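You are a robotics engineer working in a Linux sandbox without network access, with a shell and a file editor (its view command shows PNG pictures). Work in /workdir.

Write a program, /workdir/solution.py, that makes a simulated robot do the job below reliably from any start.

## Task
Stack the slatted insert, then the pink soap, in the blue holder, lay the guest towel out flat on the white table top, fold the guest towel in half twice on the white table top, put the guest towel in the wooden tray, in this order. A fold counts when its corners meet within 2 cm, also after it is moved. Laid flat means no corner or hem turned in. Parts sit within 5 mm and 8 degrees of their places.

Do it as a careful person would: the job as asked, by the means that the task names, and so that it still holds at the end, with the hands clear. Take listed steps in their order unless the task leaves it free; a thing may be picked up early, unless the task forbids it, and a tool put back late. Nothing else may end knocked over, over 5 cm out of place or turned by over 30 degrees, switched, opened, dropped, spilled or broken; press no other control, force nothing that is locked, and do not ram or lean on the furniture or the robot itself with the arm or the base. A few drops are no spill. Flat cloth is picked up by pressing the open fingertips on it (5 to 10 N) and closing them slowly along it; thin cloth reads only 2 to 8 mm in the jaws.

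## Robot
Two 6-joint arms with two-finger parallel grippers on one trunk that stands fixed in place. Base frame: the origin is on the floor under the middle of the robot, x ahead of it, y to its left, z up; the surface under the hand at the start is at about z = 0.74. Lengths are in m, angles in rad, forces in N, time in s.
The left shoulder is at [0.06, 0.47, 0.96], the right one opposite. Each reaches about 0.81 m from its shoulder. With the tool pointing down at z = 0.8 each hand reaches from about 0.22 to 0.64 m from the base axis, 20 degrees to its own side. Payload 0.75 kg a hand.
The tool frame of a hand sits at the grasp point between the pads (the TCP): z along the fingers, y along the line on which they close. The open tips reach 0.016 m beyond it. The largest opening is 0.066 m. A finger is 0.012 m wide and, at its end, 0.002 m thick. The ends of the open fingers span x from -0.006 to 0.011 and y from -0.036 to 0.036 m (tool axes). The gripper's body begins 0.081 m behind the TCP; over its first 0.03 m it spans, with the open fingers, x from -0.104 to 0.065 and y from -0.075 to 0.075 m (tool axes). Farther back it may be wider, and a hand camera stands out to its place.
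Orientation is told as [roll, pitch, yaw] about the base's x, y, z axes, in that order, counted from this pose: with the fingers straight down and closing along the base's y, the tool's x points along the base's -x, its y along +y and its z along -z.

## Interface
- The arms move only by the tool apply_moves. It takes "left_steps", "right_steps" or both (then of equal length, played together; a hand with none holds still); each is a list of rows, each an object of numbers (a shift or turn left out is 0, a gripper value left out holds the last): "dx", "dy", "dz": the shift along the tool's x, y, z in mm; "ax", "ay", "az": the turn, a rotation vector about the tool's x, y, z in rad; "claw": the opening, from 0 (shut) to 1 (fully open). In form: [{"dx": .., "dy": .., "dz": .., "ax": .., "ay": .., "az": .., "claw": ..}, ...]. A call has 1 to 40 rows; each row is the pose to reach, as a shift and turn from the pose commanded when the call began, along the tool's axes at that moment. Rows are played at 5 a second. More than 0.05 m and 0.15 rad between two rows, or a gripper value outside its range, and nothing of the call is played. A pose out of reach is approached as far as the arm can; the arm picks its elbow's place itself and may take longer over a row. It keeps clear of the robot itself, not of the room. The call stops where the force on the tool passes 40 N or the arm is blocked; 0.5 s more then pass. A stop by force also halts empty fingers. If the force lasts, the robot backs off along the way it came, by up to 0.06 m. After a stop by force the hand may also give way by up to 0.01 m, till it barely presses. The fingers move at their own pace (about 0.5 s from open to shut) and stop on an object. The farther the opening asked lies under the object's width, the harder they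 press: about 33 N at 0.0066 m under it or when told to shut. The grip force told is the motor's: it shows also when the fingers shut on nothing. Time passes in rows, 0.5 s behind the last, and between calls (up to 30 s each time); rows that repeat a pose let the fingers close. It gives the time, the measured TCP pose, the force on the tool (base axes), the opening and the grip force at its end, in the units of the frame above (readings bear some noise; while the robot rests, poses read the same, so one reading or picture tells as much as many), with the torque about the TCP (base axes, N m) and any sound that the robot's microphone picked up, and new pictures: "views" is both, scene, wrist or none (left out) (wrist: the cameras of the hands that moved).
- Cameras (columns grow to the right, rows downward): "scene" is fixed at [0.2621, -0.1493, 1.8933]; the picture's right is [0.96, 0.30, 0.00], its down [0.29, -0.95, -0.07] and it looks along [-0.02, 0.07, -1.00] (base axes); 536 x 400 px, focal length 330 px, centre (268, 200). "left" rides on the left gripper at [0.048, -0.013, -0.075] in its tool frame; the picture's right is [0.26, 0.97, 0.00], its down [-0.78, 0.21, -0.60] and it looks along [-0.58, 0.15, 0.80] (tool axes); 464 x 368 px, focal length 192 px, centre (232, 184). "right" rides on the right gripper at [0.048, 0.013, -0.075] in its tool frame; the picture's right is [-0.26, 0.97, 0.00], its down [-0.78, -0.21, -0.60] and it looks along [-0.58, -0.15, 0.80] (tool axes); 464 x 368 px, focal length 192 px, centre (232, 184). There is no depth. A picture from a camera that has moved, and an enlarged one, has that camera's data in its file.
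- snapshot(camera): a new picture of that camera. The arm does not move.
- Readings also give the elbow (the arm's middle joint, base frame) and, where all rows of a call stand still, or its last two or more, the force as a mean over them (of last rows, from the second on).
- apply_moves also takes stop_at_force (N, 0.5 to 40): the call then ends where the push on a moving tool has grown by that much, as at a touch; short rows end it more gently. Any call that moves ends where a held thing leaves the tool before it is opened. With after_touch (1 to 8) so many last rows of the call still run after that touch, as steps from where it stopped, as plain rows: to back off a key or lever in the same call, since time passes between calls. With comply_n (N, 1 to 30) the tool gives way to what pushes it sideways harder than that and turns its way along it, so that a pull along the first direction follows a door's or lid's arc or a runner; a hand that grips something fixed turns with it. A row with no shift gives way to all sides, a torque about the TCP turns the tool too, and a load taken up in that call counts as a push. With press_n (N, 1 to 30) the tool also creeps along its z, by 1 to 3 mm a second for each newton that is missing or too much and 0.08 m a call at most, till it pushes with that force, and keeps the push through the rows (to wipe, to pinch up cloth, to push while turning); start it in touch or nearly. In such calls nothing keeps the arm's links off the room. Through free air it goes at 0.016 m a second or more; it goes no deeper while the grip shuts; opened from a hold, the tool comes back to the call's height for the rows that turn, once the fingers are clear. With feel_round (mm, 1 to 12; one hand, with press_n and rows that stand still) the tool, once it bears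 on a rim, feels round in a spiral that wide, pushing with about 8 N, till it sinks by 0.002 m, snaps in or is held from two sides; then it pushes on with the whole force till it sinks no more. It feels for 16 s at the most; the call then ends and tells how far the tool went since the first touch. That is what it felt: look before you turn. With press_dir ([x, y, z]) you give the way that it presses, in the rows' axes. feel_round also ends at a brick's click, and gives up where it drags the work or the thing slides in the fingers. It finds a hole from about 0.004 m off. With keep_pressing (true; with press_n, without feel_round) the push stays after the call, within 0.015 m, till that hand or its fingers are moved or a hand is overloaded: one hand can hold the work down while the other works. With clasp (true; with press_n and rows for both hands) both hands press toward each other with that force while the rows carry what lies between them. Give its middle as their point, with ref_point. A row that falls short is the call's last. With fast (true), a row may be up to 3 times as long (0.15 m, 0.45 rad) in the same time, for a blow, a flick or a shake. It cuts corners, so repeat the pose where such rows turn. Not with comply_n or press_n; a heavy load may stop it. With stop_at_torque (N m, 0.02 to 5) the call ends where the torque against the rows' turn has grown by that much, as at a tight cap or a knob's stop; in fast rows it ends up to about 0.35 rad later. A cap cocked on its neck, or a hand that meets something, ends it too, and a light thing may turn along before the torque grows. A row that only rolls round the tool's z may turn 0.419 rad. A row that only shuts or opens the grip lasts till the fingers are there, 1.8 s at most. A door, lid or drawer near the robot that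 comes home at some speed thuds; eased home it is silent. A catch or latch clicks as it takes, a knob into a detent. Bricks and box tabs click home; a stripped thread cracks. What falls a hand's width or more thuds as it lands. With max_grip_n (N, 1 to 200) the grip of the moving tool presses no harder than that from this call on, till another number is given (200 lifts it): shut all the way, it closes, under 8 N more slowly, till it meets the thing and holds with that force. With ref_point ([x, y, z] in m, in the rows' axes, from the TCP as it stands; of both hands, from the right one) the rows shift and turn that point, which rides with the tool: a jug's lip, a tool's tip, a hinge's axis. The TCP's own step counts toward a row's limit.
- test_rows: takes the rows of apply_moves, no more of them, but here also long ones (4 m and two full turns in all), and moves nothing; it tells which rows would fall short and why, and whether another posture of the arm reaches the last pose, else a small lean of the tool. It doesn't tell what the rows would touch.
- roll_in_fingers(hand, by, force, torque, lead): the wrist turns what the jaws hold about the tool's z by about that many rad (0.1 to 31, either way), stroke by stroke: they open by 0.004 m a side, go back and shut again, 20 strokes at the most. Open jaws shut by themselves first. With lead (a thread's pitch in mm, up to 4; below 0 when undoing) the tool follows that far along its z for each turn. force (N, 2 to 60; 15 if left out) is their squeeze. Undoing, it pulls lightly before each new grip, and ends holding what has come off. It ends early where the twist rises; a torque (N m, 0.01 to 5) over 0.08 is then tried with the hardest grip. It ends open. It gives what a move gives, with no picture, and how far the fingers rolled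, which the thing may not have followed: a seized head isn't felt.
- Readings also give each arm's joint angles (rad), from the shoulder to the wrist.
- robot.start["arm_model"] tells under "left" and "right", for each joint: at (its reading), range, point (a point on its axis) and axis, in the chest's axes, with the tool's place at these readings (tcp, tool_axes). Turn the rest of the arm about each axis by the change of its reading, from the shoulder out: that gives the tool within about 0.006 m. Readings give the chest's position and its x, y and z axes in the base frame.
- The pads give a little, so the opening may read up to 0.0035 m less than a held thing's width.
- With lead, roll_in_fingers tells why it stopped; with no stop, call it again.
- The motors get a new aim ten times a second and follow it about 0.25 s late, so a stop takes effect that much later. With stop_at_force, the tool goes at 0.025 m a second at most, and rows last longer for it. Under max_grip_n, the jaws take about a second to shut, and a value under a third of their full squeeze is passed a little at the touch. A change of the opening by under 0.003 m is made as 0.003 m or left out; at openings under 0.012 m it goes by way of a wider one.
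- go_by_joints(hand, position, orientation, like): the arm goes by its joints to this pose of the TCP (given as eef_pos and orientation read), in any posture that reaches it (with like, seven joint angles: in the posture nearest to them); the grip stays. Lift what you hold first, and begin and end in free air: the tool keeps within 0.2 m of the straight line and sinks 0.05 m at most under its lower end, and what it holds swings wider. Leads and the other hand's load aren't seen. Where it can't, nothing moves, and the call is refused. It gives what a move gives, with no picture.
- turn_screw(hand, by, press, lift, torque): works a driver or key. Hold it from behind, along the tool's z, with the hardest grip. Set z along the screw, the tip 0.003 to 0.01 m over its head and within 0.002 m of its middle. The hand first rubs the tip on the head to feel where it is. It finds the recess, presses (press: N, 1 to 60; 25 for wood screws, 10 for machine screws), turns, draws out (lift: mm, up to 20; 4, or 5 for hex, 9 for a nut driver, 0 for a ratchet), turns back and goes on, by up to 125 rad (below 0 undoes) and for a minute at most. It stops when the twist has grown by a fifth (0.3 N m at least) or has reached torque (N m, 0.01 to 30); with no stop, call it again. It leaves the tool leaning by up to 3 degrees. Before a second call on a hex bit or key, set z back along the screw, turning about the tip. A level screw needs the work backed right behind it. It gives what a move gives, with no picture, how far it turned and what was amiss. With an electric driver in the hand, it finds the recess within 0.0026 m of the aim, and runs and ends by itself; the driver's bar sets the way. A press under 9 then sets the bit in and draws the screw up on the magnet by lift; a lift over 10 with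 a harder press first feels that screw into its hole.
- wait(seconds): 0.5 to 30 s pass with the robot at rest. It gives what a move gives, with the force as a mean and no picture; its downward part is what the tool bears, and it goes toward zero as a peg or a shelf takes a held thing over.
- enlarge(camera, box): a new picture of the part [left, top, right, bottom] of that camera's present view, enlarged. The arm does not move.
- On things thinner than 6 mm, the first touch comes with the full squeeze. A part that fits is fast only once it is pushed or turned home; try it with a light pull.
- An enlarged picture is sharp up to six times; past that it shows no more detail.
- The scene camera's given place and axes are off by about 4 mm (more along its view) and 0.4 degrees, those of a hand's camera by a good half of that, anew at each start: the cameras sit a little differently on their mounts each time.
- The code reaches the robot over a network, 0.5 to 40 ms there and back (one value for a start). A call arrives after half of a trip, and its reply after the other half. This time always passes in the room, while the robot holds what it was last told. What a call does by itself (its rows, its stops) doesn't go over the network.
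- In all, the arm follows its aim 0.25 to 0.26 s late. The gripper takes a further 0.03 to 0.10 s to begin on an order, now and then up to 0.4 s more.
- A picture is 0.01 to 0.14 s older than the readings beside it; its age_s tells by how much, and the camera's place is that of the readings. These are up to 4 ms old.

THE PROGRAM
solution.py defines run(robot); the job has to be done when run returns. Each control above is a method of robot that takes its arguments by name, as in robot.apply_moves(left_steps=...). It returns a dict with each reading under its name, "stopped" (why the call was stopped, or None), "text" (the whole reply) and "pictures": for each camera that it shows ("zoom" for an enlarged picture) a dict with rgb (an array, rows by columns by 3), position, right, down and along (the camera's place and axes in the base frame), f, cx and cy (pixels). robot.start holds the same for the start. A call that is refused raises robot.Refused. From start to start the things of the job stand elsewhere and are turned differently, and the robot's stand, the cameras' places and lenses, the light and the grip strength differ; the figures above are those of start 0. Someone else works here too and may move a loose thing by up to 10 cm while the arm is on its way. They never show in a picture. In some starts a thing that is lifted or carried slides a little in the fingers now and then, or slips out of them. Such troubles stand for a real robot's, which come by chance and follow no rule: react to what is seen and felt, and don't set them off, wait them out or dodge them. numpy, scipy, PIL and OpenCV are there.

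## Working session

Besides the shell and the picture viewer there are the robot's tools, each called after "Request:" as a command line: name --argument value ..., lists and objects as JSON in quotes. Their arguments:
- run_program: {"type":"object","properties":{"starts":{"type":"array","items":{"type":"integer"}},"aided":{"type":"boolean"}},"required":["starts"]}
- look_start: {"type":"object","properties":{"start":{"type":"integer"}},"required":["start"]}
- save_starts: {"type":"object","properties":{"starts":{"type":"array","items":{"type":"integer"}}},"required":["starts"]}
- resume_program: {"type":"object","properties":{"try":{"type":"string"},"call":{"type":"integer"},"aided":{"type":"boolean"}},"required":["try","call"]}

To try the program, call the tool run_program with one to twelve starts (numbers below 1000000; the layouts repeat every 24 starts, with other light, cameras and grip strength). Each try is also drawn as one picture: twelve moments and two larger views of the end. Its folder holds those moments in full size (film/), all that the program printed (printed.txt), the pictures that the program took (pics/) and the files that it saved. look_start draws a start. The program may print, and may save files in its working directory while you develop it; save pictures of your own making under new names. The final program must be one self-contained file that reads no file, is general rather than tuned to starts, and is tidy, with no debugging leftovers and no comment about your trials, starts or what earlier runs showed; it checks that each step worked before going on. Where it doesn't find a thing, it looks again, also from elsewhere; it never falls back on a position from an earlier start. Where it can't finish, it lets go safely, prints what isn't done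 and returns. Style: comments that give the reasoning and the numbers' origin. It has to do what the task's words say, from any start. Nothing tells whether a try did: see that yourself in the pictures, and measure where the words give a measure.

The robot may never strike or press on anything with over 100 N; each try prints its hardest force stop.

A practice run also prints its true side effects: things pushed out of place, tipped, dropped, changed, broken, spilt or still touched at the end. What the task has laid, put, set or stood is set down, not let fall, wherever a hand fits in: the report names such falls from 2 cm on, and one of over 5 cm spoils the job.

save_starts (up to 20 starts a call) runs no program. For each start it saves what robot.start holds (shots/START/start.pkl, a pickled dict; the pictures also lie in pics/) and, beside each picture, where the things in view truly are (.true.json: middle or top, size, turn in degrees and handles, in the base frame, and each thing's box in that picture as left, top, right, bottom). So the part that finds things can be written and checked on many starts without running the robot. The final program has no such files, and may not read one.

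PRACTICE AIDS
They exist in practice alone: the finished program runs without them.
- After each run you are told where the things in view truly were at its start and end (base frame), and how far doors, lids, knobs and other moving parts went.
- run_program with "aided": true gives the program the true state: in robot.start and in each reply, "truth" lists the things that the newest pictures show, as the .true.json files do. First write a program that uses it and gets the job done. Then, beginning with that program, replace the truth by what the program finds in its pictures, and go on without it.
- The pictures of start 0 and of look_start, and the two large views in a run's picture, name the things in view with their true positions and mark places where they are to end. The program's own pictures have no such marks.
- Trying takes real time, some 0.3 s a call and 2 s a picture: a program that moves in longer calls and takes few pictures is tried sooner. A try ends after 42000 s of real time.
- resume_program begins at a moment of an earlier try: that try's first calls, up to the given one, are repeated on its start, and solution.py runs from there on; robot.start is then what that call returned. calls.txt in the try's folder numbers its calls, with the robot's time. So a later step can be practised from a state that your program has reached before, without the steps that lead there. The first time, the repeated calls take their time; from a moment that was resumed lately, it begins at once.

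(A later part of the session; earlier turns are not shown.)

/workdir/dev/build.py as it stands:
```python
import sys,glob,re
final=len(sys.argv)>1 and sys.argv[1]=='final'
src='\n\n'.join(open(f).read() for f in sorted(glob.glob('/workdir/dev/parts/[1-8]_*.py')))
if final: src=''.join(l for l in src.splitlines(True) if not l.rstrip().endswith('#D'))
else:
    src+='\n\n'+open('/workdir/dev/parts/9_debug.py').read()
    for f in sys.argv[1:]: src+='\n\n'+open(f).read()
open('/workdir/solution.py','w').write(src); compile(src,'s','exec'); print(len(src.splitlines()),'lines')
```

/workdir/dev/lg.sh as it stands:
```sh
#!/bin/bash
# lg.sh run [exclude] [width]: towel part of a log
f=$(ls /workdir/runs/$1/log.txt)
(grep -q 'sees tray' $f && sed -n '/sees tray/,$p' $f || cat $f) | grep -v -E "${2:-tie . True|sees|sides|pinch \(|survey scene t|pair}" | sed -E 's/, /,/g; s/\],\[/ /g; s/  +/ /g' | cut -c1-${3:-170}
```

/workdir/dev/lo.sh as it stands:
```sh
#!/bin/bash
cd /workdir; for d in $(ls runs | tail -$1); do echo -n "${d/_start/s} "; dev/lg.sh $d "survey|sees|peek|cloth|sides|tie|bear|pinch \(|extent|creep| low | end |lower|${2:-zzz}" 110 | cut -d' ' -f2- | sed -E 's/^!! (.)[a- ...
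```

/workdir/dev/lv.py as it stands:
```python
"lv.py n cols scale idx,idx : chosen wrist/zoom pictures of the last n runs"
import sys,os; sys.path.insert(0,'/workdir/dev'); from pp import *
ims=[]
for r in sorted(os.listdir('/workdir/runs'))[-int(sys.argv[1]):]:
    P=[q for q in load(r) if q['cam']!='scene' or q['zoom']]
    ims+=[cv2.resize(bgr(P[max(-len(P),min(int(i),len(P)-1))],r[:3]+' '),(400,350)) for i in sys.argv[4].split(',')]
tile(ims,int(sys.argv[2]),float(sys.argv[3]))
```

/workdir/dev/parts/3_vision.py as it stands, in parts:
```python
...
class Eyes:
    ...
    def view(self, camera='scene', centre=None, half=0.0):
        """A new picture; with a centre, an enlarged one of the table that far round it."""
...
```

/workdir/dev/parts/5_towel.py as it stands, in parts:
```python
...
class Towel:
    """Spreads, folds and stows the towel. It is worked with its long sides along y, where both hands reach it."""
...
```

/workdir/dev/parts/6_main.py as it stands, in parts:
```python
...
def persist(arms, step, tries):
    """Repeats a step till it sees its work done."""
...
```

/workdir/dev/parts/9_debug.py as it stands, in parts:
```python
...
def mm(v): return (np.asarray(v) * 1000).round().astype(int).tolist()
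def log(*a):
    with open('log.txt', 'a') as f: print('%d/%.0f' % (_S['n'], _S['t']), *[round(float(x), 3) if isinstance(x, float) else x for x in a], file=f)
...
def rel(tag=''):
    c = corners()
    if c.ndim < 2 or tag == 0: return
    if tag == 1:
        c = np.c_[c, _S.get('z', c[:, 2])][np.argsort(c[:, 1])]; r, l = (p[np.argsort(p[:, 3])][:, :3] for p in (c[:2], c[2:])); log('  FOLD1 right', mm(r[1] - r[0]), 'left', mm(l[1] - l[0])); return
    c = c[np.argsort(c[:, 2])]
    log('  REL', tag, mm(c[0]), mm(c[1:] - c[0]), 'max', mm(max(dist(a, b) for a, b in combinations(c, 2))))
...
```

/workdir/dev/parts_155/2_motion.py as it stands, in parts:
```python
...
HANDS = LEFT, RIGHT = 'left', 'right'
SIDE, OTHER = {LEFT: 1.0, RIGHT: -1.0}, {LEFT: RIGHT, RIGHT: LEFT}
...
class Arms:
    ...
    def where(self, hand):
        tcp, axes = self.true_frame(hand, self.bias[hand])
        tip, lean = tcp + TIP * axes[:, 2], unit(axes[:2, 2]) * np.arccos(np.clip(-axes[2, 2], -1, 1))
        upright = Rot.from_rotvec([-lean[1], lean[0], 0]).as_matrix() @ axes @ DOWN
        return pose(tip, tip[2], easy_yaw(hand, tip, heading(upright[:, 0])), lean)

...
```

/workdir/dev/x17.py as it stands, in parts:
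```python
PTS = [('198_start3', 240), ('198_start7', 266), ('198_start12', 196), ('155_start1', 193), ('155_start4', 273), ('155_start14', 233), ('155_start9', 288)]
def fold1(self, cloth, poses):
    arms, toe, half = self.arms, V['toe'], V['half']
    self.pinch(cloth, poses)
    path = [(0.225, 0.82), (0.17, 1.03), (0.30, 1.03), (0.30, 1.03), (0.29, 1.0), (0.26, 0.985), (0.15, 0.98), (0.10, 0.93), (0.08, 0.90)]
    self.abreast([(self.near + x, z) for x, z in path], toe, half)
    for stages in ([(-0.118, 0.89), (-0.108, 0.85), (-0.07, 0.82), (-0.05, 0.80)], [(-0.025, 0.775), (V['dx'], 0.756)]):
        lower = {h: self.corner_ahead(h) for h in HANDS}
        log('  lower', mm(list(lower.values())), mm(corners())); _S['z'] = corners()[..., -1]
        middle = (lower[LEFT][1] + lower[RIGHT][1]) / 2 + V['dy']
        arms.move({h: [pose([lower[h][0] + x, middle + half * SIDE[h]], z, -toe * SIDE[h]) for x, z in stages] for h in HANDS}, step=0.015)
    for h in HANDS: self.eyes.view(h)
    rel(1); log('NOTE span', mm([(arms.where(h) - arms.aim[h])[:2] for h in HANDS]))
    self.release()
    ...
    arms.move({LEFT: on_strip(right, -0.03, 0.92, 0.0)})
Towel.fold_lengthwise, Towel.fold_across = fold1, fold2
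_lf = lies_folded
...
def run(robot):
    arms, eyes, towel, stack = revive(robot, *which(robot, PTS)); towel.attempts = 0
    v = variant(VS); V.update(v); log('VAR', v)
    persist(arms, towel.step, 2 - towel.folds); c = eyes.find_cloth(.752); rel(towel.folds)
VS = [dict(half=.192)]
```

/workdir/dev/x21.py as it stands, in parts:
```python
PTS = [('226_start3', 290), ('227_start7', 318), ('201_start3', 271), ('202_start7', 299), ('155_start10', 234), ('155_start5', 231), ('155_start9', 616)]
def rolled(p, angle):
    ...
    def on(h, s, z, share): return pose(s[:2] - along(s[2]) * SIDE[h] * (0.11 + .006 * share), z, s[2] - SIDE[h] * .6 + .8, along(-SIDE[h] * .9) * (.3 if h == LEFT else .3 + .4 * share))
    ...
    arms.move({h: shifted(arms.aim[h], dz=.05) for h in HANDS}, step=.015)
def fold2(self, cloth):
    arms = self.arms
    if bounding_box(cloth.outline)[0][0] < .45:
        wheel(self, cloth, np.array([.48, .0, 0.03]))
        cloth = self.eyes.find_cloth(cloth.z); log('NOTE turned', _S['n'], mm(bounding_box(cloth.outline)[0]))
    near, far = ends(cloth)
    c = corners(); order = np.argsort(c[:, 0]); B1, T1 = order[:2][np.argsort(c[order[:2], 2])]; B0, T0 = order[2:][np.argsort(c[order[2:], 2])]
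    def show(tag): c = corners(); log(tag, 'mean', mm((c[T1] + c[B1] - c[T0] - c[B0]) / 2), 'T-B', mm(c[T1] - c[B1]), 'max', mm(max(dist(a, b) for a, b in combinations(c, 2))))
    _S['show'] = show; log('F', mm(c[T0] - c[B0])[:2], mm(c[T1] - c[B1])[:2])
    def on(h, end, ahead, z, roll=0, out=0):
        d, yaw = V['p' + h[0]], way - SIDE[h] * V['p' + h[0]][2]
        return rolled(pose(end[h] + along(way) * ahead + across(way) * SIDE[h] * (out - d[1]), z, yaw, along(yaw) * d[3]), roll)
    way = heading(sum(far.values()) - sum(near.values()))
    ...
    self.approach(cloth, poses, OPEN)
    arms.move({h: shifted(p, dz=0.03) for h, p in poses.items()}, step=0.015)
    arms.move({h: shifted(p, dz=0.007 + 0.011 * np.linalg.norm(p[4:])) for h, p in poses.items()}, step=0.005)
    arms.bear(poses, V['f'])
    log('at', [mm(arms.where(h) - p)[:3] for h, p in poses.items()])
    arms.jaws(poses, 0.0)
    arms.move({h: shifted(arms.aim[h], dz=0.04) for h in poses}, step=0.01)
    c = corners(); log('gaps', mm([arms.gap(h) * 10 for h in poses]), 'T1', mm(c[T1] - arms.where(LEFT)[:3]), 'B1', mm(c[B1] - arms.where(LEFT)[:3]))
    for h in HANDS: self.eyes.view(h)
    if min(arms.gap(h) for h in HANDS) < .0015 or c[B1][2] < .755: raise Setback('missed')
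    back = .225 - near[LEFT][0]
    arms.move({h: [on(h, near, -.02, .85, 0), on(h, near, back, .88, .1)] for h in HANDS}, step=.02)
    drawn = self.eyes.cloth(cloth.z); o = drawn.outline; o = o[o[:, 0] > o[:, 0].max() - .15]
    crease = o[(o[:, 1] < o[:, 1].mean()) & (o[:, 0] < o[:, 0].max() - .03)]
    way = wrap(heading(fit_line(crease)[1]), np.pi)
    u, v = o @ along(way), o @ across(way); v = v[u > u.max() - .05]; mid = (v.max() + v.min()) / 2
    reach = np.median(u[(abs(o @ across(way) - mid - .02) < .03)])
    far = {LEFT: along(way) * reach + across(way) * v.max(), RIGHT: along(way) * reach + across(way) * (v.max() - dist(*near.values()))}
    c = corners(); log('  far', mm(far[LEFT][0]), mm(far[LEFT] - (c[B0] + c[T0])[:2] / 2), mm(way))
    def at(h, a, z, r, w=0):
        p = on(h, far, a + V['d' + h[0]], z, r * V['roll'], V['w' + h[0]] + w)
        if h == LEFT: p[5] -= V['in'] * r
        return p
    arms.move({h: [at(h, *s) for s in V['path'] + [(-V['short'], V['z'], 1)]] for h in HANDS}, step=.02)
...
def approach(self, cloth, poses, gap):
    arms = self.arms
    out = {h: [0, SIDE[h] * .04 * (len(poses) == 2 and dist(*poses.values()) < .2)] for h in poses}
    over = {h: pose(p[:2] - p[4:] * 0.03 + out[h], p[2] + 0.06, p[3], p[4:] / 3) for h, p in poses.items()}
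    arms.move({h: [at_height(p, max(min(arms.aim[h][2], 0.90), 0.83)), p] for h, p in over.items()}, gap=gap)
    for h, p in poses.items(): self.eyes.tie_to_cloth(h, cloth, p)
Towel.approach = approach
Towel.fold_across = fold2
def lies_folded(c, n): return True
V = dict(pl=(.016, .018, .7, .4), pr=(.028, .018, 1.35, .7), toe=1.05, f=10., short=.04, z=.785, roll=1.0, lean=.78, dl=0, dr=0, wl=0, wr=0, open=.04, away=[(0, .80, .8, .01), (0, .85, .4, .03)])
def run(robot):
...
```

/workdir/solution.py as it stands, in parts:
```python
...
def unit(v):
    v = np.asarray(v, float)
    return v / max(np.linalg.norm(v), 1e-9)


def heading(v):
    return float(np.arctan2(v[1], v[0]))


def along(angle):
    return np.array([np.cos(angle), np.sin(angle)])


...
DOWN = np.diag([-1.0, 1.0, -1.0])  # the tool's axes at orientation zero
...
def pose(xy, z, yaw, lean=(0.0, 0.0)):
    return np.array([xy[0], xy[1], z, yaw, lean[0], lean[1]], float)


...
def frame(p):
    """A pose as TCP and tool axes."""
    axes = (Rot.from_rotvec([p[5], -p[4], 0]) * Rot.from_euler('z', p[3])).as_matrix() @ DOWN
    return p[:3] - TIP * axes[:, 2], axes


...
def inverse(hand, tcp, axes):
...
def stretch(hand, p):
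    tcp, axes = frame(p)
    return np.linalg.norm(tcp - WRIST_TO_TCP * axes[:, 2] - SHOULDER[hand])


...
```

Request:
resume_program --try "201_start3" --call 271 --aided true

```text
start 3: the program crashed; ended at 419 s after 35 calls; force stops 0; side effects: guest towel is still touched; picture: runs/228_start3/film.png
truly, at the start (base frame, m): soap holder middle [0.629, 0.221, 0.748], turned -28.0 degrees; slatted insert middle [0.513, 0.506, 0.748], turned 166.0 degrees; guest soap middle [0.664, 0.379, 0.753], turned 119.0 degrees; guest towel middle [0.306, 0.349, 0.761], its own corners [[0.305, 0.44, 0.743], [0.262, 0.318, 0.743], [0.317, 0.212, 0.743], [0.381, 0.451, 0.743]], 28% lying open; white table top top [0.57, 0.03, 0.74], turned -90.0 degrees; towel tray top [0.564, -0.248, 0.746], turned -107.0 degrees; wooden tray middle [0.564, -0.248, 0.751], turned -107.0 degrees
truly, at the end (base frame, m): soap holder middle [0.583, 0.459, 0.748], turned -29.0 degrees; slatted insert middle [0.583, 0.46, 0.754], turned 151.0 degrees; guest soap middle [0.582, 0.458, 0.776], turned 151.0 degrees; guest towel middle [0.346, 0.005, 0.784], its own corners [[0.53, 0.066, 0.745], [0.206, 0.066, 0.873], [0.214, 0.062, 0.894], [0.526, 0.065, 0.753]], 41% lying open; white table top top [0.57, 0.03, 0.74], turned -90.0 degrees; towel tray top [0.564, -0.248, 0.746], turned -107.0 degrees; wooden tray middle [0.564, -0.248, 0.751], turned -107.0 degrees
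Traceback (most recent call last):
  File "solution.py", line 1536, in run
    persist(arms, towel.step, 1); c = eyes.find_cloth(.752); _S['show']('Q'); log('box', mm(bounding_box(c.outline)[1:]))
    ~~~~~~~^^^^^^^^^^^^^^^^^^^^^
  File "solution.py", line 1355, in persist
    if step():
       ~~~~^^
  File "solution.py", line 1316, in step
    self.fold_across(cloth)
    ~~~~~~~~~~~~~~~~^^^^^^^
  File "solution.py", line 1516, in fold2
    arms.move({h: [at(h, *s) for s in V['path'] + [(-V['short'], V['z'], 1)]] for h in HANDS}, step=.02)
                                      ~^^^^^^^^
KeyError: 'path'
```

Request:
resume_program --try "202_start7" --call 299 --aided true

```text
start 7: the program crashed; ended at 476 s after 36 calls; force stops 0; side effects: guest towel is still touched; picture: runs/229_start7/film.png
truly, at the start (base frame, m): soap holder middle [0.51, 0.126, 0.748], turned -113.0 degrees; slatted insert middle [0.615, 0.162, 0.748], turned -1.0 degrees; guest soap middle [0.469, 0.008, 0.753], turned 121.0 degrees; guest towel middle [0.325, 0.185, 0.759], its own corners [[0.309, 0.287, 0.743], [0.281, 0.156, 0.743], [0.277, 0.086, 0.769], [0.388, 0.304, 0.743]], 32% lying open; white table top top [0.52, -0.12, 0.74], turned -90.0 degrees; towel tray top [0.466, -0.482, 0.746], turned -93.0 degrees
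truly, at the end (base frame, m): soap holder middle [0.57, 0.329, 0.748], turned -135.0 degrees; slatted insert middle [0.571, 0.327, 0.754], turned 45.0 degrees; guest soap middle [0.571, 0.327, 0.776], turned 44.0 degrees; guest towel middle [0.338, 0.002, 0.788], its own corners [[0.52, 0.05, 0.746], [0.204, 0.069, 0.875], [0.206, 0.066, 0.883], [0.514, 0.062, 0.746]], 38% lying open; white table top top [0.52, -0.12, 0.74], turned -90.0 degrees; towel tray top [0.466, -0.482, 0.746], turned -93.0 degrees
Traceback (most recent call last):
  File "solution.py", line 1536, in run
    persist(arms, towel.step, 1); c = eyes.find_cloth(.752); _S['show']('Q'); log('box', mm(bounding_box(c.outline)[1:]))
    ~~~~~~~^^^^^^^^^^^^^^^^^^^^^
  File "solution.py", line 1355, in persist
    if step():
       ~~~~^^
  File "solution.py", line 1316, in step
    self.fold_across(cloth)
    ~~~~~~~~~~~~~~~~^^^^^^^
  File "solution.py", line 1516, in fold2
    arms.move({h: [at(h, *s) for s in V['path'] + [(-V['short'], V['z'], 1)]] for h in HANDS}, step=.02)
                                      ~^^^^^^^^
KeyError: 'path'
```

Request:
resume_program --try "155_start5" --call 231 --aided true

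```text
start 5: the program crashed; ended at 397 s after 37 calls; force stops 0; side effects: guest towel is still touched; picture: runs/230_start5/film.png
truly, at the start (base frame, m): soap holder middle [0.702, 0.304, 0.748], turned 30.0 degrees; slatted insert middle [0.549, 0.301, 0.748], turned -95.0 degrees; guest soap middle [0.593, 0.037, 0.753], turned -121.0 degrees; guest towel middle [0.312, 0.338, 0.758], its own corners [[0.318, 0.448, 0.743], [0.258, 0.33, 0.743], [0.284, 0.201, 0.743], [0.409, 0.437, 0.744]], 38% lying open; white table top top [0.52, -0.02, 0.74], turned -90.0 degrees; towel tray top [0.496, -0.392, 0.746], turned -65.0 degrees; wooden tray middle [0.496, -0.392, 0.751], turned -65.0 degrees
truly, at the end (base frame, m): soap holder middle [0.594, 0.507, 0.748], turned 31.0 degrees; slatted insert middle [0.593, 0.509, 0.754], turned -149.0 degrees; guest soap middle [0.594, 0.505, 0.776], turned -149.0 degrees; guest towel middle [0.344, -0.021, 0.787], its own corners [[0.219, 0.042, 0.883], [0.522, 0.039, 0.746], [0.522, 0.03, 0.743], [0.215, 0.045, 0.877]], 38% lying open; white table top top [0.52, -0.02, 0.74], turned -90.0 degrees; towel tray top [0.496, -0.392, 0.746], turned -65.0 degrees; wooden tray middle [0.496, -0.392, 0.751], turned -65.0 degrees
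Traceback (most recent call last):
  File "solution.py", line 1536, in run
    persist(arms, towel.step, 1); c = eyes.find_cloth(.752); _S['show']('Q'); log('box', mm(bounding_box(c.outline)[1:]))
    ~~~~~~~^^^^^^^^^^^^^^^^^^^^^
  File "solution.py", line 1355, in persist
    if step():
       ~~~~^^
  File "solution.py", line 1316, in step
    self.fold_across(cloth)
    ~~~~~~~~~~~~~~~~^^^^^^^
  File "solution.py", line 1516, in fold2
    arms.move({h: [at(h, *s) for s in V['path'] + [(-V['short'], V['z'], 1)]] for h in HANDS}, step=.02)
                                      ~^^^^^^^^
KeyError: 'path'
```

```bash
cd /workdir; dev/lo.sh 3 'wheeled|FOLD1'; python3 dev/lv.py 3 6 0.6 -9,-8,-6,-4,-3,-1
```

```text
228s3 VAR ;NOTE turned 290 [478,8,-11];F [-4,-1] [1,-2];at [[-4,2,6 1,1,11]];gaps [44,63] T1 [-14,8,14] B1 [-19,12,-8];far 529 [1,2] -53;
229s7 VAR ;NOTE turned 318 [486,3,20];F [-8,12] [0,-1];at [[-2,2,7 1,-1,6]];gaps [49,91] T1 [-18,21,2] B1 [-19,24,-8];far 521 [4,-4] -27;
230s5 VAR ;NOTE turned 250 [490,0,41];F [0,8] [7,0];at [[-3,4,4 1,0,5]];gaps [27,99] T1 [-7,2,2] B1 [-10,5,-4];far 524 [2,5] -17;
```

View /workdir/m1.png

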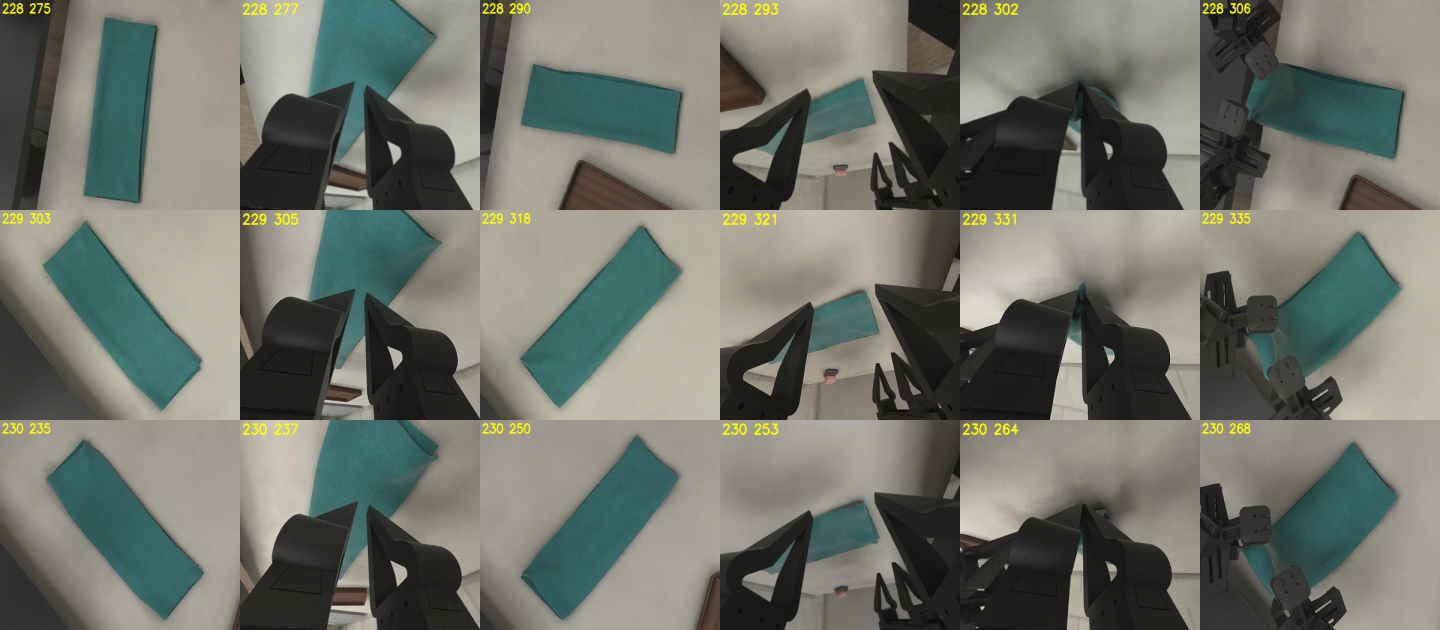

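```bash
cd /workdir; python3 - <<'E'
s=open('dev/x21.py').read()
s=s.replace(s[s.index('V = dict('):s.index('def run')],"V = dict(pl=(.018, .02, .7, .4), pr=(.028, .018, 1.35, .7), f=10., short=.058, z=.775, roll=.5, path=[(-.22, .885, .4), (-.14, .85, .8)], **{'in': .2}, dl=0, dr=0, wl=0, wr=0, open=.04, away=[(0, .80, .8, .01), (0, .85, .4, .03)])\n")
s=s.replace("back = .225","back = .24")
open('dev/x21.py','w').write(s)
E
python3 dev/build.py dev/x21.py
```

```text
1537 lines
```

Request:
resume_program --try "201_start3" --call 271 --aided true

```text
start 3: the program ran to its end; ended at 432 s after 48 calls; force stops 0; side effects: none; picture: runs/231_start3/film.png
truly, at the start (base frame, m): soap holder middle [0.629, 0.221, 0.748], turned -28.0 degrees; slatted insert middle [0.513, 0.506, 0.748], turned 166.0 degrees; guest soap middle [0.664, 0.379, 0.753], turned 119.0 degrees; guest towel middle [0.306, 0.349, 0.761], its own corners [[0.305, 0.44, 0.743], [0.262, 0.318, 0.743], [0.317, 0.212, 0.743], [0.381, 0.451, 0.743]], 28% lying open; white table top top [0.57, 0.03, 0.74], turned -90.0 degrees; towel tray top [0.564, -0.248, 0.746], turned -107.0 degrees; wooden tray middle [0.564, -0.248, 0.751], turned -107.0 degrees
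truly, at the end (base frame, m): soap holder middle [0.583, 0.459, 0.748], turned -29.0 degrees; slatted insert middle [0.583, 0.46, 0.754], turned 151.0 degrees; guest soap middle [0.582, 0.458, 0.776], turned 151.0 degrees; guest towel middle [0.449, 0.01, 0.753], its own corners [[0.554, 0.069, 0.745], [0.537, 0.059, 0.766], [0.559, 0.056, 0.754], [0.551, 0.067, 0.754]], 27% lying open; white table top top [0.57, 0.03, 0.74], turned -90.0 degrees; towel tray top [0.564, -0.248, 0.746], turned -107.0 degrees
```

Request:
resume_program --try "202_start7" --call 299 --aided true

```text
start 7: the program ran to its end; ended at 490 s after 49 calls; force stops 0; side effects: none; picture: runs/232_start7/film.png
truly, at the start (base frame, m): soap holder middle [0.51, 0.126, 0.748], turned -113.0 degrees; slatted insert middle [0.615, 0.162, 0.748], turned -1.0 degrees; guest soap middle [0.469, 0.008, 0.753], turned 121.0 degrees; guest towel middle [0.325, 0.185, 0.759], its own corners [[0.309, 0.287, 0.743], [0.281, 0.156, 0.743], [0.277, 0.086, 0.769], [0.388, 0.304, 0.743]], 32% lying open; white table top top [0.52, -0.12, 0.74], turned -90.0 degrees; towel tray top [0.466, -0.482, 0.746], turned -93.0 degrees
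truly, at the end (base frame, m): soap holder middle [0.57, 0.329, 0.748], turned -135.0 degrees; slatted insert middle [0.571, 0.327, 0.754], turned 45.0 degrees; guest soap middle [0.571, 0.327, 0.776], turned 44.0 degrees; guest towel middle [0.435, -0.002, 0.753], its own corners [[0.536, 0.051, 0.746], [0.525, 0.055, 0.77], [0.548, 0.048, 0.756], [0.53, 0.064, 0.747]], 25% lying open; white table top top [0.52, -0.12, 0.74], turned -90.0 degrees; towel tray top [0.466, -0.482, 0.746], turned -93.0 degrees
```

Request:
resume_program --try "155_start5" --call 231 --aided true

```text
start 5: the program ran to its end; ended at 409 s after 49 calls; force stops 0; side effects: none; picture: runs/233_start5/film.png
truly, at the start (base frame, m): soap holder middle [0.702, 0.304, 0.748], turned 30.0 degrees; slatted insert middle [0.549, 0.301, 0.748], turned -95.0 degrees; guest soap middle [0.593, 0.037, 0.753], turned -121.0 degrees; guest towel middle [0.312, 0.338, 0.758], its own corners [[0.318, 0.448, 0.743], [0.258, 0.33, 0.743], [0.284, 0.201, 0.743], [0.409, 0.437, 0.744]], 38% lying open; white table top top [0.52, -0.02, 0.74], turned -90.0 degrees; towel tray top [0.496, -0.392, 0.746], turned -65.0 degrees; wooden tray middle [0.496, -0.392, 0.751], turned -65.0 degrees
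truly, at the end (base frame, m): soap holder middle [0.594, 0.507, 0.748], turned 31.0 degrees; slatted insert middle [0.593, 0.509, 0.754], turned -149.0 degrees; guest soap middle [0.594, 0.505, 0.776], turned -149.0 degrees; guest towel middle [0.443, -0.022, 0.752], its own corners [[0.549, 0.03, 0.765], [0.54, 0.047, 0.746], [0.54, 0.038, 0.743], [0.528, 0.038, 0.768]], 27% lying open; white table top top [0.52, -0.02, 0.74], turned -90.0 degrees; towel tray top [0.496, -0.392, 0.746], turned -65.0 degrees
```

```bash
cd /workdir; dev/lo.sh 3 'wheeled|FOLD1'; python3 dev/lv.py 3 5 0.65 -6,-5,-4,-3,-1
```

```text
231s3 VAR ;NOTE turned 290 [479,7,-22];F [-4,-2] [2,-3];at [[-3,3,6 1,2,10]];gaps [52,63] T1 [-21,18,9] B1 [-20,15,-7];far 547 [1,2] -71;held mean [-81,1,30] T-B [7,6,12] max 86;off [[-3,-2,1,-7,-1 -1,1,0,4,-3]];Q mean [-5,-11,11] T-B [22,-3,-12] max 22;box [205,139];
232s7 VAR ;NOTE turned 318 [485,3,18];F [-7,12] [1,-1];at [[-2,2,7 2,-1,6]];gaps [49,84] T1 [-18,21,11] B1 [-19,25,-10];far 536 [4,-4] -27;held mean [-75,-1,35] T-B [12,1,18] max 84;off [[-3,-3,1,-9,3 -2,1,1,4,-3]];Q mean [3,-6,17] T-B [23,-7,-14] max 24;box [209,144];
233s5 VAR ;NOTE turned 250 [490,1,46];F [-1,9] [7,1];at [[-2,3,3 2,0,6]];gaps [45,83] T1 [-15,7,9] B1 [-17,10,-7];far 539 [3,5] -1;held mean [-78,-7,36] T-B [9,0,16] max 83;off [[-4,-3,1,-13,-3 -1,1,0,5,2]];Q mean [-2,-8,22] T-B [21,-8,-3] max 22;box [209,146];
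```

View /workdir/m1.png

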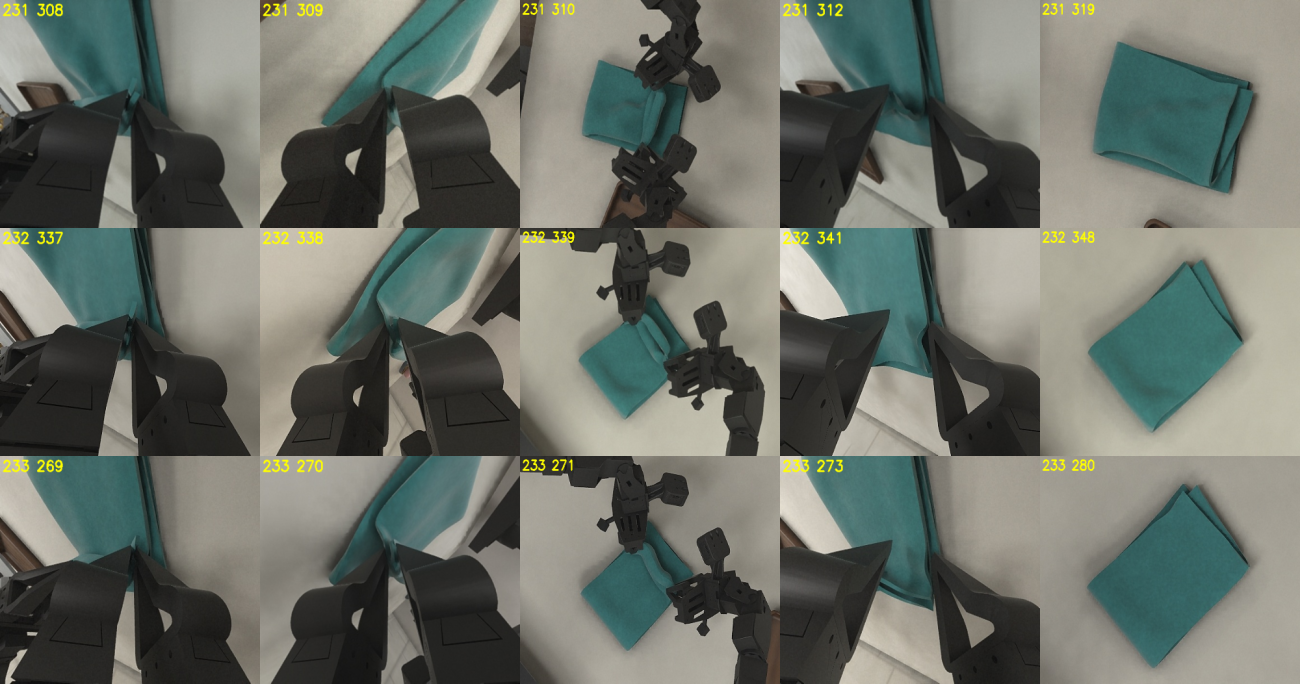

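```bash
cd /workdir; python3 - <<'E'
s=open('dev/x21.py').read(); t=open('dev/x17.py').read()
f1=t[t.index('def fold1'):t.index('def fold2')].replace("    for h in HANDS: self.eyes.view(h)\n","").replace("; log('NOTE span', mm([(arms.where(h) - arms.aim[h])[:2] for h in HANDS]))","").replace("    rel(1)\n","")
s=s.replace("Towel.fold_across = fold2", f1+"Towel.fold_lengthwise, Towel.fold_across = fold1, fold2")
s=s.replace("PTS = [('226_start3', 290), ('227_start7', 318), ","PTS = [('198_start3', 240), ('198_start7', 266), ('198_start12', 196), ('155_start1', 193), ('155_start4', 273), ('155_start14', 233), ")
s=s.replace("V = dict(pl","V = dict(toe=1.9, half=.192, dx=-.005, dy=-.012, pl").replace("wl=0, wr=0","wl=.008, wr=-.005").replace("persist(arms, towel.step, 1)","persist(arms, towel.step, 2 - towel.folds)").replace("pl=(.018, .02,","pl=(.023, .02,")
open('dev/x21.py','w').write(s)
E
python3 dev/build.py dev/x21.py
```

```text
1548 lines
```

Request:
resume_program --try "198_start3" --call 240 --aided true

```text
start 3: the program ran to its end; ended at 423 s after 67 calls; force stops 0; side effects: none; picture: runs/234_start3/film.png
truly, at the start (base frame, m): soap holder middle [0.629, 0.221, 0.748], turned -28.0 degrees; slatted insert middle [0.513, 0.506, 0.748], turned 166.0 degrees; guest soap middle [0.664, 0.379, 0.753], turned 119.0 degrees; guest towel middle [0.306, 0.349, 0.761], its own corners [[0.305, 0.44, 0.743], [0.262, 0.318, 0.743], [0.317, 0.212, 0.743], [0.381, 0.451, 0.743]], 28% lying open; white table top top [0.57, 0.03, 0.74], turned -90.0 degrees; towel tray top [0.564, -0.248, 0.746], turned -107.0 degrees; wooden tray middle [0.564, -0.248, 0.751], turned -107.0 degrees
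truly, at the end (base frame, m): soap holder middle [0.583, 0.459, 0.748], turned -29.0 degrees; slatted insert middle [0.583, 0.46, 0.754], turned 151.0 degrees; guest soap middle [0.582, 0.458, 0.776], turned 151.0 degrees; guest towel middle [0.465, 0.001, 0.746], its own corners [[0.661, 0.066, 0.746], [0.272, 0.076, 0.743], [0.273, 0.065, 0.753], [0.664, 0.062, 0.75]], 50% lying open; white table top top [0.57, 0.03, 0.74], turned -90.0 degrees; towel tray top [0.564, -0.248, 0.746], turned -107.0 degrees
Setback: missed
```

Request:
resume_program --try "198_start7" --call 266 --aided true

```text
start 7: the program ran to its end; ended at 489 s after 76 calls; force stops 0; side effects: none; picture: runs/235_start7/film.png
truly, at the start (base frame, m): soap holder middle [0.51, 0.126, 0.748], turned -113.0 degrees; slatted insert middle [0.615, 0.162, 0.748], turned -1.0 degrees; guest soap middle [0.469, 0.008, 0.753], turned 121.0 degrees; guest towel middle [0.325, 0.185, 0.759], its own corners [[0.309, 0.287, 0.743], [0.281, 0.156, 0.743], [0.277, 0.086, 0.769], [0.388, 0.304, 0.743]], 32% lying open; white table top top [0.52, -0.12, 0.74], turned -90.0 degrees; towel tray top [0.466, -0.482, 0.746], turned -93.0 degrees
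truly, at the end (base frame, m): soap holder middle [0.57, 0.329, 0.748], turned -135.0 degrees; slatted insert middle [0.571, 0.327, 0.754], turned 45.0 degrees; guest soap middle [0.571, 0.327, 0.776], turned 44.0 degrees; guest towel middle [0.444, -0.003, 0.753], its own corners [[0.543, 0.056, 0.744], [0.543, 0.047, 0.767], [0.542, 0.054, 0.762], [0.551, 0.05, 0.748]], 26% lying open; white table top top [0.52, -0.12, 0.74], turned -90.0 degrees; towel tray top [0.466, -0.482, 0.746], turned -93.0 degrees
```

Request:
resume_program --try "155_start1" --call 193 --aided true

```text
start 1: the program ran to its end; ended at 365 s after 74 calls; force stops 0; side effects: none; picture: runs/236_start1/film.png
truly, at the start (base frame, m): soap holder middle [0.607, 0.377, 0.748], turned -10.0 degrees; slatted insert middle [0.487, 0.048, 0.748], turned 59.0 degrees; guest soap middle [0.547, 0.273, 0.753], turned -18.0 degrees; guest towel middle [0.348, 0.312, 0.758], its own corners [[0.358, 0.41, 0.743], [0.3, 0.293, 0.743], [0.268, 0.207, 0.756], [0.443, 0.414, 0.743]], 34% lying open; white table top top [0.57, 0.03, 0.74], turned -90.0 degrees; towel tray top [0.477, -0.329, 0.746], turned -116.0 degrees; wooden tray middle [0.477, -0.329, 0.751], turned -116.0 degrees
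truly, at the end (base frame, m): soap holder middle [0.609, 0.385, 0.748], turned -10.0 degrees; slatted insert middle [0.607, 0.384, 0.754], turned -10.0 degrees; guest soap middle [0.608, 0.386, 0.776], turned -11.0 degrees; guest towel middle [0.463, -0.009, 0.754], its own corners [[0.483, 0.05, 0.788], [0.559, 0.049, 0.743], [0.564, 0.047, 0.758], [0.553, 0.066, 0.766]], 26% lying open; white table top top [0.57, 0.03, 0.74], turned -90.0 degrees; towel tray top [0.474, -0.333, 0.746], turned -114.0 degrees
```

```bash
cd /workdir; dev/lo.sh 3 'wheeled|FOLD1| off '; python3 dev/lv.py 3 5 0.65 -12,-9,-8,-4,-1
```

```text
234s3 VAR ;gaps [30,37];NOTE turned 285 [479,4,-10];F [3,-4] [9,-2];at [[-2,2,5 3,0,8]];gaps [52,0] T1 [-18,14,10] B1 [-19,19,-6];SETBACK missed;reanchor [-2,5,-3,-1,-19,37];reanchor right [5,-1,-8,-40,-1,-47];Q mean [-390,7,0] T-B [1,-11,10] max 392;box [394,139];
235s7 VAR ;gaps [23,42];NOTE turned 311 [482,3,2];F [8,-5] [21,12];at [[-2,2,5 1,0,5]];gaps [61,68] T1 [-10,18,-4] B1 [-18,22,-4];far 549 [6,-10] -90;held mean [-73,4,28] T-B [6,-6,-4] max 80;Q mean [-5,-2,18] T-B [-1,7,-5] max 10;box [196,142];
236s1 VAR ;gaps [25,39];NOTE turned 238 [482,5,61];F [0,6] [22,21];at [[-2,2,7 2,-1,11]];gaps [53,31] T1 [-5,8,-1] B1 [-14,11,2];far 555 [-3,6] -19;held mean [-70,7,27] T-B [5,-6,-8] max 75;Q mean [-43,10,27] T-B [70,16,-22] max 81;box [198,156];
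```

View /workdir/m1.png

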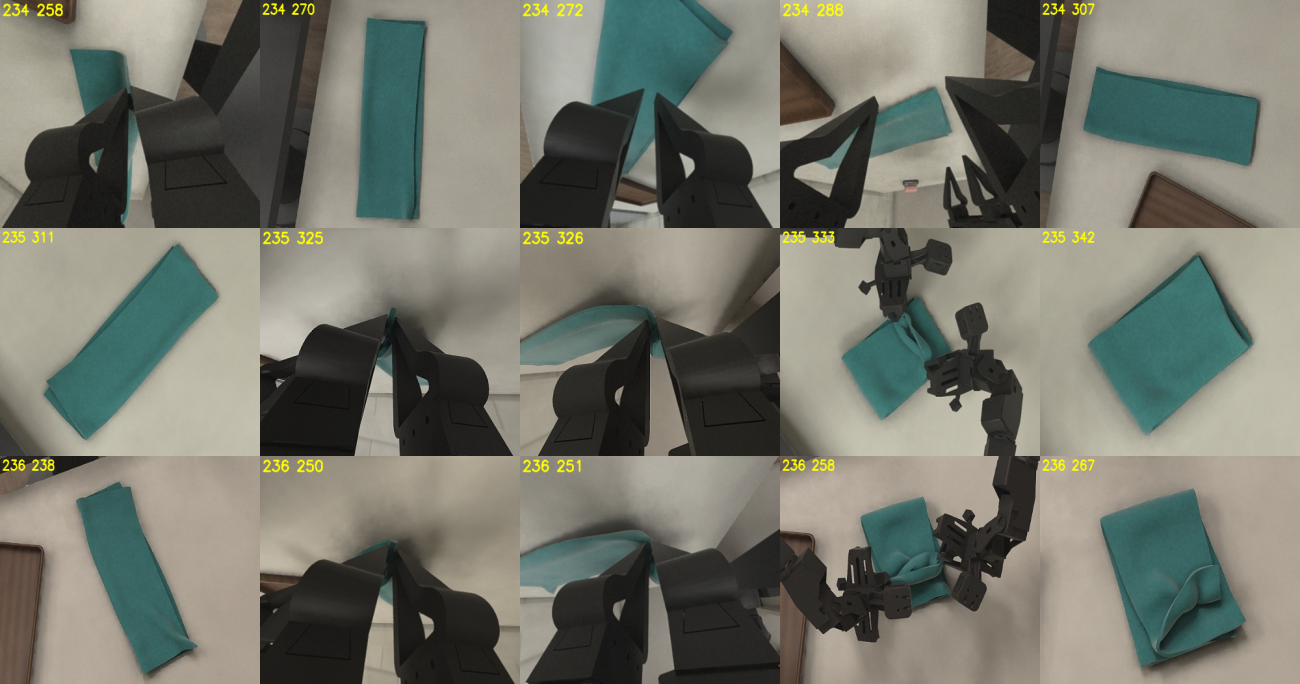

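```bash
cd /workdir; python3 - <<'E'
import sys; sys.path.insert(0,'.')
from solution import *
def pose_of(p, axes):
    lean = unit(axes[:2, 2]) * np.arccos(np.clip(-axes[2, 2], -1, 1))
    upright = Rot.from_rotvec([-lean[1], lean[0], 0]).as_matrix() @ axes @ DOWN
    return pose(p, p[2], heading(upright[:, 0]), lean)
p0=pose((.3,.05),.745,-.75,along(-.75)*.35); ideal=Rot.from_euler('y',np.pi).as_matrix()@frame(p0)[1]
print('pinch',inverse(LEFT,*frame(p0))[3:])
for lean in ((0,-.8),(-.3,-.75),(0,-1.05),(-.3,-1.0),(-.5,-.9),(-.3,-1.2),(-.6,-1.05)):
    best=min((Rot.from_matrix(ideal.T@frame(pose((.5,.04),.795,y,lean))[1]).magnitude(),y) for y in np.arange(-4,-.7,.05))
    p=pose((.51,.04),.795,best[1],lean); t,a=frame(p)
    box=np.array([[x,y,-.081] for x,y in ((-.104,.03),(-.104,-.03),(.02,.075),(.02,-.075),(-.02,.075),(-.02,-.075),(.065,.02),(.065,-.035))])@a.T+t
    print(lean,np.degrees(best[0]).round(),round(best[1],2),'stretch',stretch(LEFT,p).round(3),inverse(LEFT,t,a).round(2),'low',box[box[:,2].argmin()].round(3), 'res at -2.0', np.degrees(Rot.from_matrix(ideal.T@frame(pose((.5,.04),.795,-2.0,lean))[1]).magnitude()).round())
E
```

```text
pinch [ 0.312  0.399 -0.623]
(0, -0.8) 120.0 -4.0 stretch 0.528 [-0.55  0.89  1.22 -0.99  0.82 -2.2 ] low [0.465 0.178 0.792] res at -2.0 158.0
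(-0.3, -0.75) 122.0 -4.0 stretch 0.583 [-0.51  1.13  0.75 -0.85  1.27 -2.52] low [0.571 0.148 0.807] res at -2.0 173.0
(0, -1.05) 106.0 -4.0 stretch 0.515 [-0.49  0.94  1.31 -1.4   0.89 -1.8 ] low [0.465 0.173 0.758] res at -2.0 150.0
(-0.3, -1.0) 108.0 -4.0 stretch 0.566 [-0.46  1.11  0.93 -1.15  1.2  -2.23] low [0.477 0.18  0.774] res at -2.0 165.0
(-0.5, -0.9) 114.0 -4.0 stretch 0.605 [-0.46  1.42  0.29 -1.03  1.54 -2.65] low [0.576 0.144 0.779] res at -2.0 177.0
(-0.3, -1.2) 97.0 -4.0 stretch 0.559 [-0.44  1.15  0.99 -1.38  1.24 -2.02] low [0.473 0.172 0.747] res at -2.0 159.0
(-0.6, -1.05) 106.0 -4.0 stretch 0.613 [-0.43  1.52  0.2  -1.2   1.6  -2.64] low [0.574 0.14  0.757] res at -2.0 176.0
```

```bash
cd /workdir; python3 - <<'E'
s=open('dev/x21.py').read()
s=s.replace("PTS = [","PTS = [('236_start1', 222), ('234_start3', 270), ")
s=s.replace("np.array([.48, .0, 0.03])","np.array([.505, .0, 0.03])")
s=s.replace("        if h == LEFT: p[5] -= V['in'] * r\n","        p[5] -= V['in'] * r * SIDE[h]\n")
s=s.replace("[on(h, near, -.02, .85, 0), on(h, near, back, .88, .1)]","[on(h, near, .02, .87, 0), on(h, near, -.01, .90, .4), on(h, near, back, .91, .6)]")
s=s.replace(s[s.index('V = dict('):s.index('def run')],"V = dict(toe=1.9, half=.192, dx=-.005, dy=-.009, pl=(.021, .02, .6, .72), pr=(.018, .02, .6, .72), f=10., short=.04, z=.785, roll=1.25, path=[(-.20, .895, .7), (-.13, .85, .9)], **{'in': .2}, dl=0, dr=0, wl=.006, wr=0, open=.04, away=[(0, .80, .8, .01), (0, .85, .5, .03)])\n")
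s=s.replace("p[2] + 0.06, p[3], p[4:] / 3)","p[2] + 0.06, p[3], p[4:] * [.45, .2])")
open('dev/x21.py','w').write(s)
E
python3 dev/build.py dev/x21.py; grep -m3 -E "cloth" runs/236_start1/log.txt | cut -c1-80;  grep -m3 -E "cloth" runs/234_start3/log.txt | cut -c1-80
```

```text
1548 lines
197/274 cloth 0.983 [393, 54, 1558] [398, 281] TRUE 0.98 [[265, 250, 743], [259,
223/309 cloth 0.491 [347, 35, 1524] [399, 149] TRUE 0.5 [[409, 229, 743], [410, 
238/333 cloth 0.476 [482, 5, 61] [395, 149] TRUE 0.5 [[283, 45, 743], [676, 77, 
244/338 cloth 0.963 [397, 122, -1569] [394, 278] TRUE 0.99 [[254, -73, 743], [25
270/375 cloth 0.488 [394, 107, -1457] [394, 139] TRUE 0.52 [[480, -83, 748], [44
285/398 cloth 0.479 [479, 4, -10] [394, 145] TRUE 0.51 [[675, 63, 745], [278, 69
```

```bash
cd /workdir; sed -i "s/('236_start1', 222)/('236_start1', 223)/" dev/x21.py; python3 dev/build.py dev/x21.py
```

```text
1548 lines
```

Request:
resume_program --try "236_start1" --call 223 --aided true

```text
start 1: the program ran to its end; ended at 361 s after 42 calls; force stops 0; side effects: none; picture: runs/237_start1/film.png
truly, at the start (base frame, m): soap holder middle [0.607, 0.377, 0.748], turned -10.0 degrees; slatted insert middle [0.487, 0.048, 0.748], turned 59.0 degrees; guest soap middle [0.547, 0.273, 0.753], turned -18.0 degrees; guest towel middle [0.348, 0.312, 0.758], its own corners [[0.358, 0.41, 0.743], [0.3, 0.293, 0.743], [0.268, 0.207, 0.756], [0.443, 0.414, 0.743]], 34% lying open; white table top top [0.57, 0.03, 0.74], turned -90.0 degrees; towel tray top [0.477, -0.329, 0.746], turned -116.0 degrees; wooden tray middle [0.477, -0.329, 0.751], turned -116.0 degrees
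truly, at the end (base frame, m): soap holder middle [0.609, 0.385, 0.748], turned -10.0 degrees; slatted insert middle [0.607, 0.384, 0.754], turned -10.0 degrees; guest soap middle [0.608, 0.386, 0.776], turned -11.0 degrees; guest towel middle [0.505, -0.001, 0.747], its own corners [[0.299, 0.033, 0.743], [0.693, 0.079, 0.743], [0.696, 0.079, 0.767], [0.313, 0.046, 0.752]], 51% lying open; white table top top [0.57, 0.03, 0.74], turned -90.0 degrees; towel tray top [0.474, -0.333, 0.746], turned -114.0 degrees
Setback: missed
```

Request:
resume_program --try "234_start3" --call 270 --aided true

```text
start 3: the program ran to its end; ended at 435 s after 49 calls; force stops 0; side effects: none; picture: runs/238_start3/film.png
truly, at the start (base frame, m): soap holder middle [0.629, 0.221, 0.748], turned -28.0 degrees; slatted insert middle [0.513, 0.506, 0.748], turned 166.0 degrees; guest soap middle [0.664, 0.379, 0.753], turned 119.0 degrees; guest towel middle [0.306, 0.349, 0.761], its own corners [[0.305, 0.44, 0.743], [0.262, 0.318, 0.743], [0.317, 0.212, 0.743], [0.381, 0.451, 0.743]], 28% lying open; white table top top [0.57, 0.03, 0.74], turned -90.0 degrees; towel tray top [0.564, -0.248, 0.746], turned -107.0 degrees; wooden tray middle [0.564, -0.248, 0.751], turned -107.0 degrees
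truly, at the end (base frame, m): soap holder middle [0.583, 0.459, 0.748], turned -29.0 degrees; slatted insert middle [0.583, 0.46, 0.754], turned 151.0 degrees; guest soap middle [0.582, 0.458, 0.776], turned 151.0 degrees; guest towel middle [0.43, 0.016, 0.754], its own corners [[0.533, 0.093, 0.748], [0.51, 0.084, 0.762], [0.486, 0.01, 0.755], [0.538, 0.088, 0.75]], 27% lying open; white table top top [0.57, 0.03, 0.74], turned -90.0 degrees; towel tray top [0.564, -0.248, 0.746], turned -107.0 degrees
```

```bash
cd /workdir; dev/lo.sh 2 'wheeled|FOLD1'; python3 dev/lv.py 2 6 0.65 -9,-8,-6,-5,-4,-1
```

```text
237s1 VAR ;NOTE turned 242 [508,6,84];F [-1,6] [21,22];at [[-1,-1,8 0,2,13]];gaps [25,68] T1 [-3,2,7] B1 [-37,-11,-58];SETBACK missed;reanchor right [-1,-5,-2,-1,-25,-30];Q mean [-388,-40,-7] T-B [14,13,9] max 400;box [397,138];
238s3 VAR ;NOTE turned 289 [503,6,8];F [2,-19] [10,-2];at [[-1,-2,9 0,1,9]];gaps [33,22] T1 [-11,-6,22] B1 [-15,8,-10];far 529 [2,11] 46;held mean [-52,-43,23] T-B [4,-74,-32] max 95;off [[2,2,1,-1,121 3,-1,2,9,185]];Q mean [-38,-44,9] T-B [-24,-74,-7] max 95;box [207,141];
```

View /workdir/m1.png

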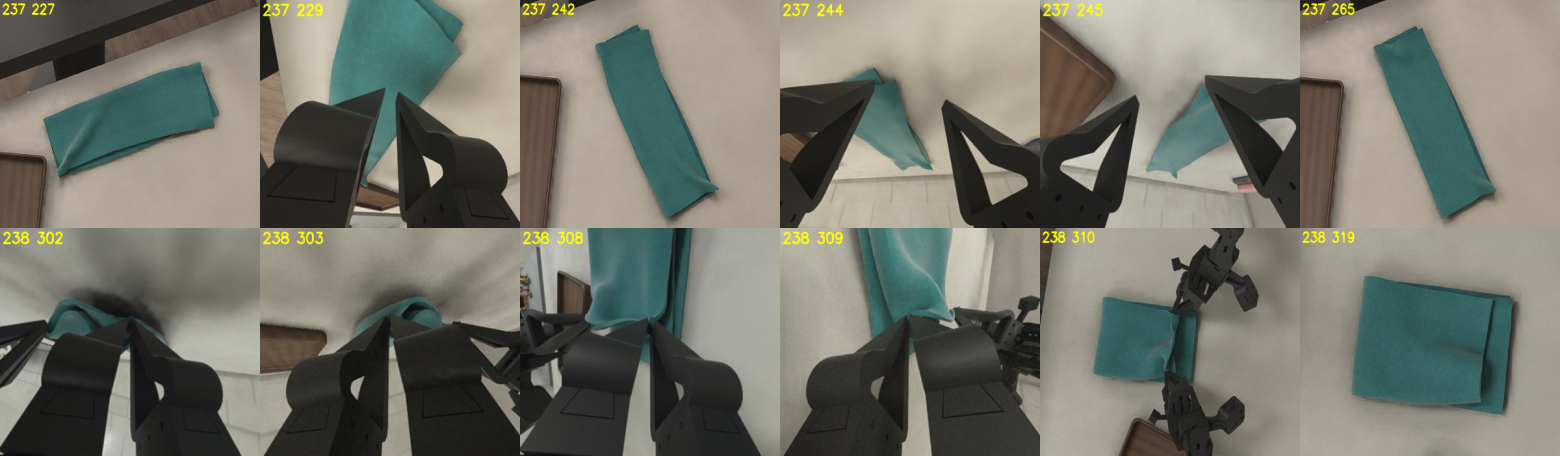

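```bash
cd /workdir; python3 - <<'E'
s=open('dev/x21.py').read()
s=s.replace("along(yaw) * d[3]), roll)","along(yaw) * d[3]), roll * (1 if h == LEFT else 1.25))")
s=s.replace("on(h, near, -.01, .90, .4), on(h, near, back, .91, .6)","on(h, near, -.01, .91, .25), on(h, near, back, .935, .4)")
s=s.replace("pl=(.021, .02, .6, .72), pr=(.018, .02, .6, .72)","pl=(.024, .022, .7, .4), pr=(.027, .024, .64, .72)").replace("roll=1.25","roll=1.0").replace("'in': .2","'in': .3").replace("short=.04,","short=.035,")
open('dev/x21.py','w').write(s)
E
python3 dev/build.py dev/x21.py
```

```text
1548 lines
```

Request:
resume_program --try "236_start1" --call 223 --aided true

```text
start 1: the program ran to its end; ended at 368 s after 48 calls; force stops 0; side effects: none; picture: runs/239_start1/film.png
truly, at the start (base frame, m): soap holder middle [0.607, 0.377, 0.748], turned -10.0 degrees; slatted insert middle [0.487, 0.048, 0.748], turned 59.0 degrees; guest soap middle [0.547, 0.273, 0.753], turned -18.0 degrees; guest towel middle [0.348, 0.312, 0.758], its own corners [[0.358, 0.41, 0.743], [0.3, 0.293, 0.743], [0.268, 0.207, 0.756], [0.443, 0.414, 0.743]], 34% lying open; white table top top [0.57, 0.03, 0.74], turned -90.0 degrees; towel tray top [0.477, -0.329, 0.746], turned -116.0 degrees; wooden tray middle [0.477, -0.329, 0.751], turned -116.0 degrees
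truly, at the end (base frame, m): soap holder middle [0.609, 0.385, 0.748], turned -10.0 degrees; slatted insert middle [0.607, 0.384, 0.754], turned -10.0 degrees; guest soap middle [0.608, 0.386, 0.776], turned -11.0 degrees; guest towel middle [0.43, -0.021, 0.756], its own corners [[0.506, 0.027, 0.773], [0.507, 0.053, 0.743], [0.514, 0.053, 0.752], [0.518, 0.045, 0.76]], 25% lying open; white table top top [0.57, 0.03, 0.74], turned -90.0 degrees; towel tray top [0.474, -0.333, 0.746], turned -114.0 degrees
```

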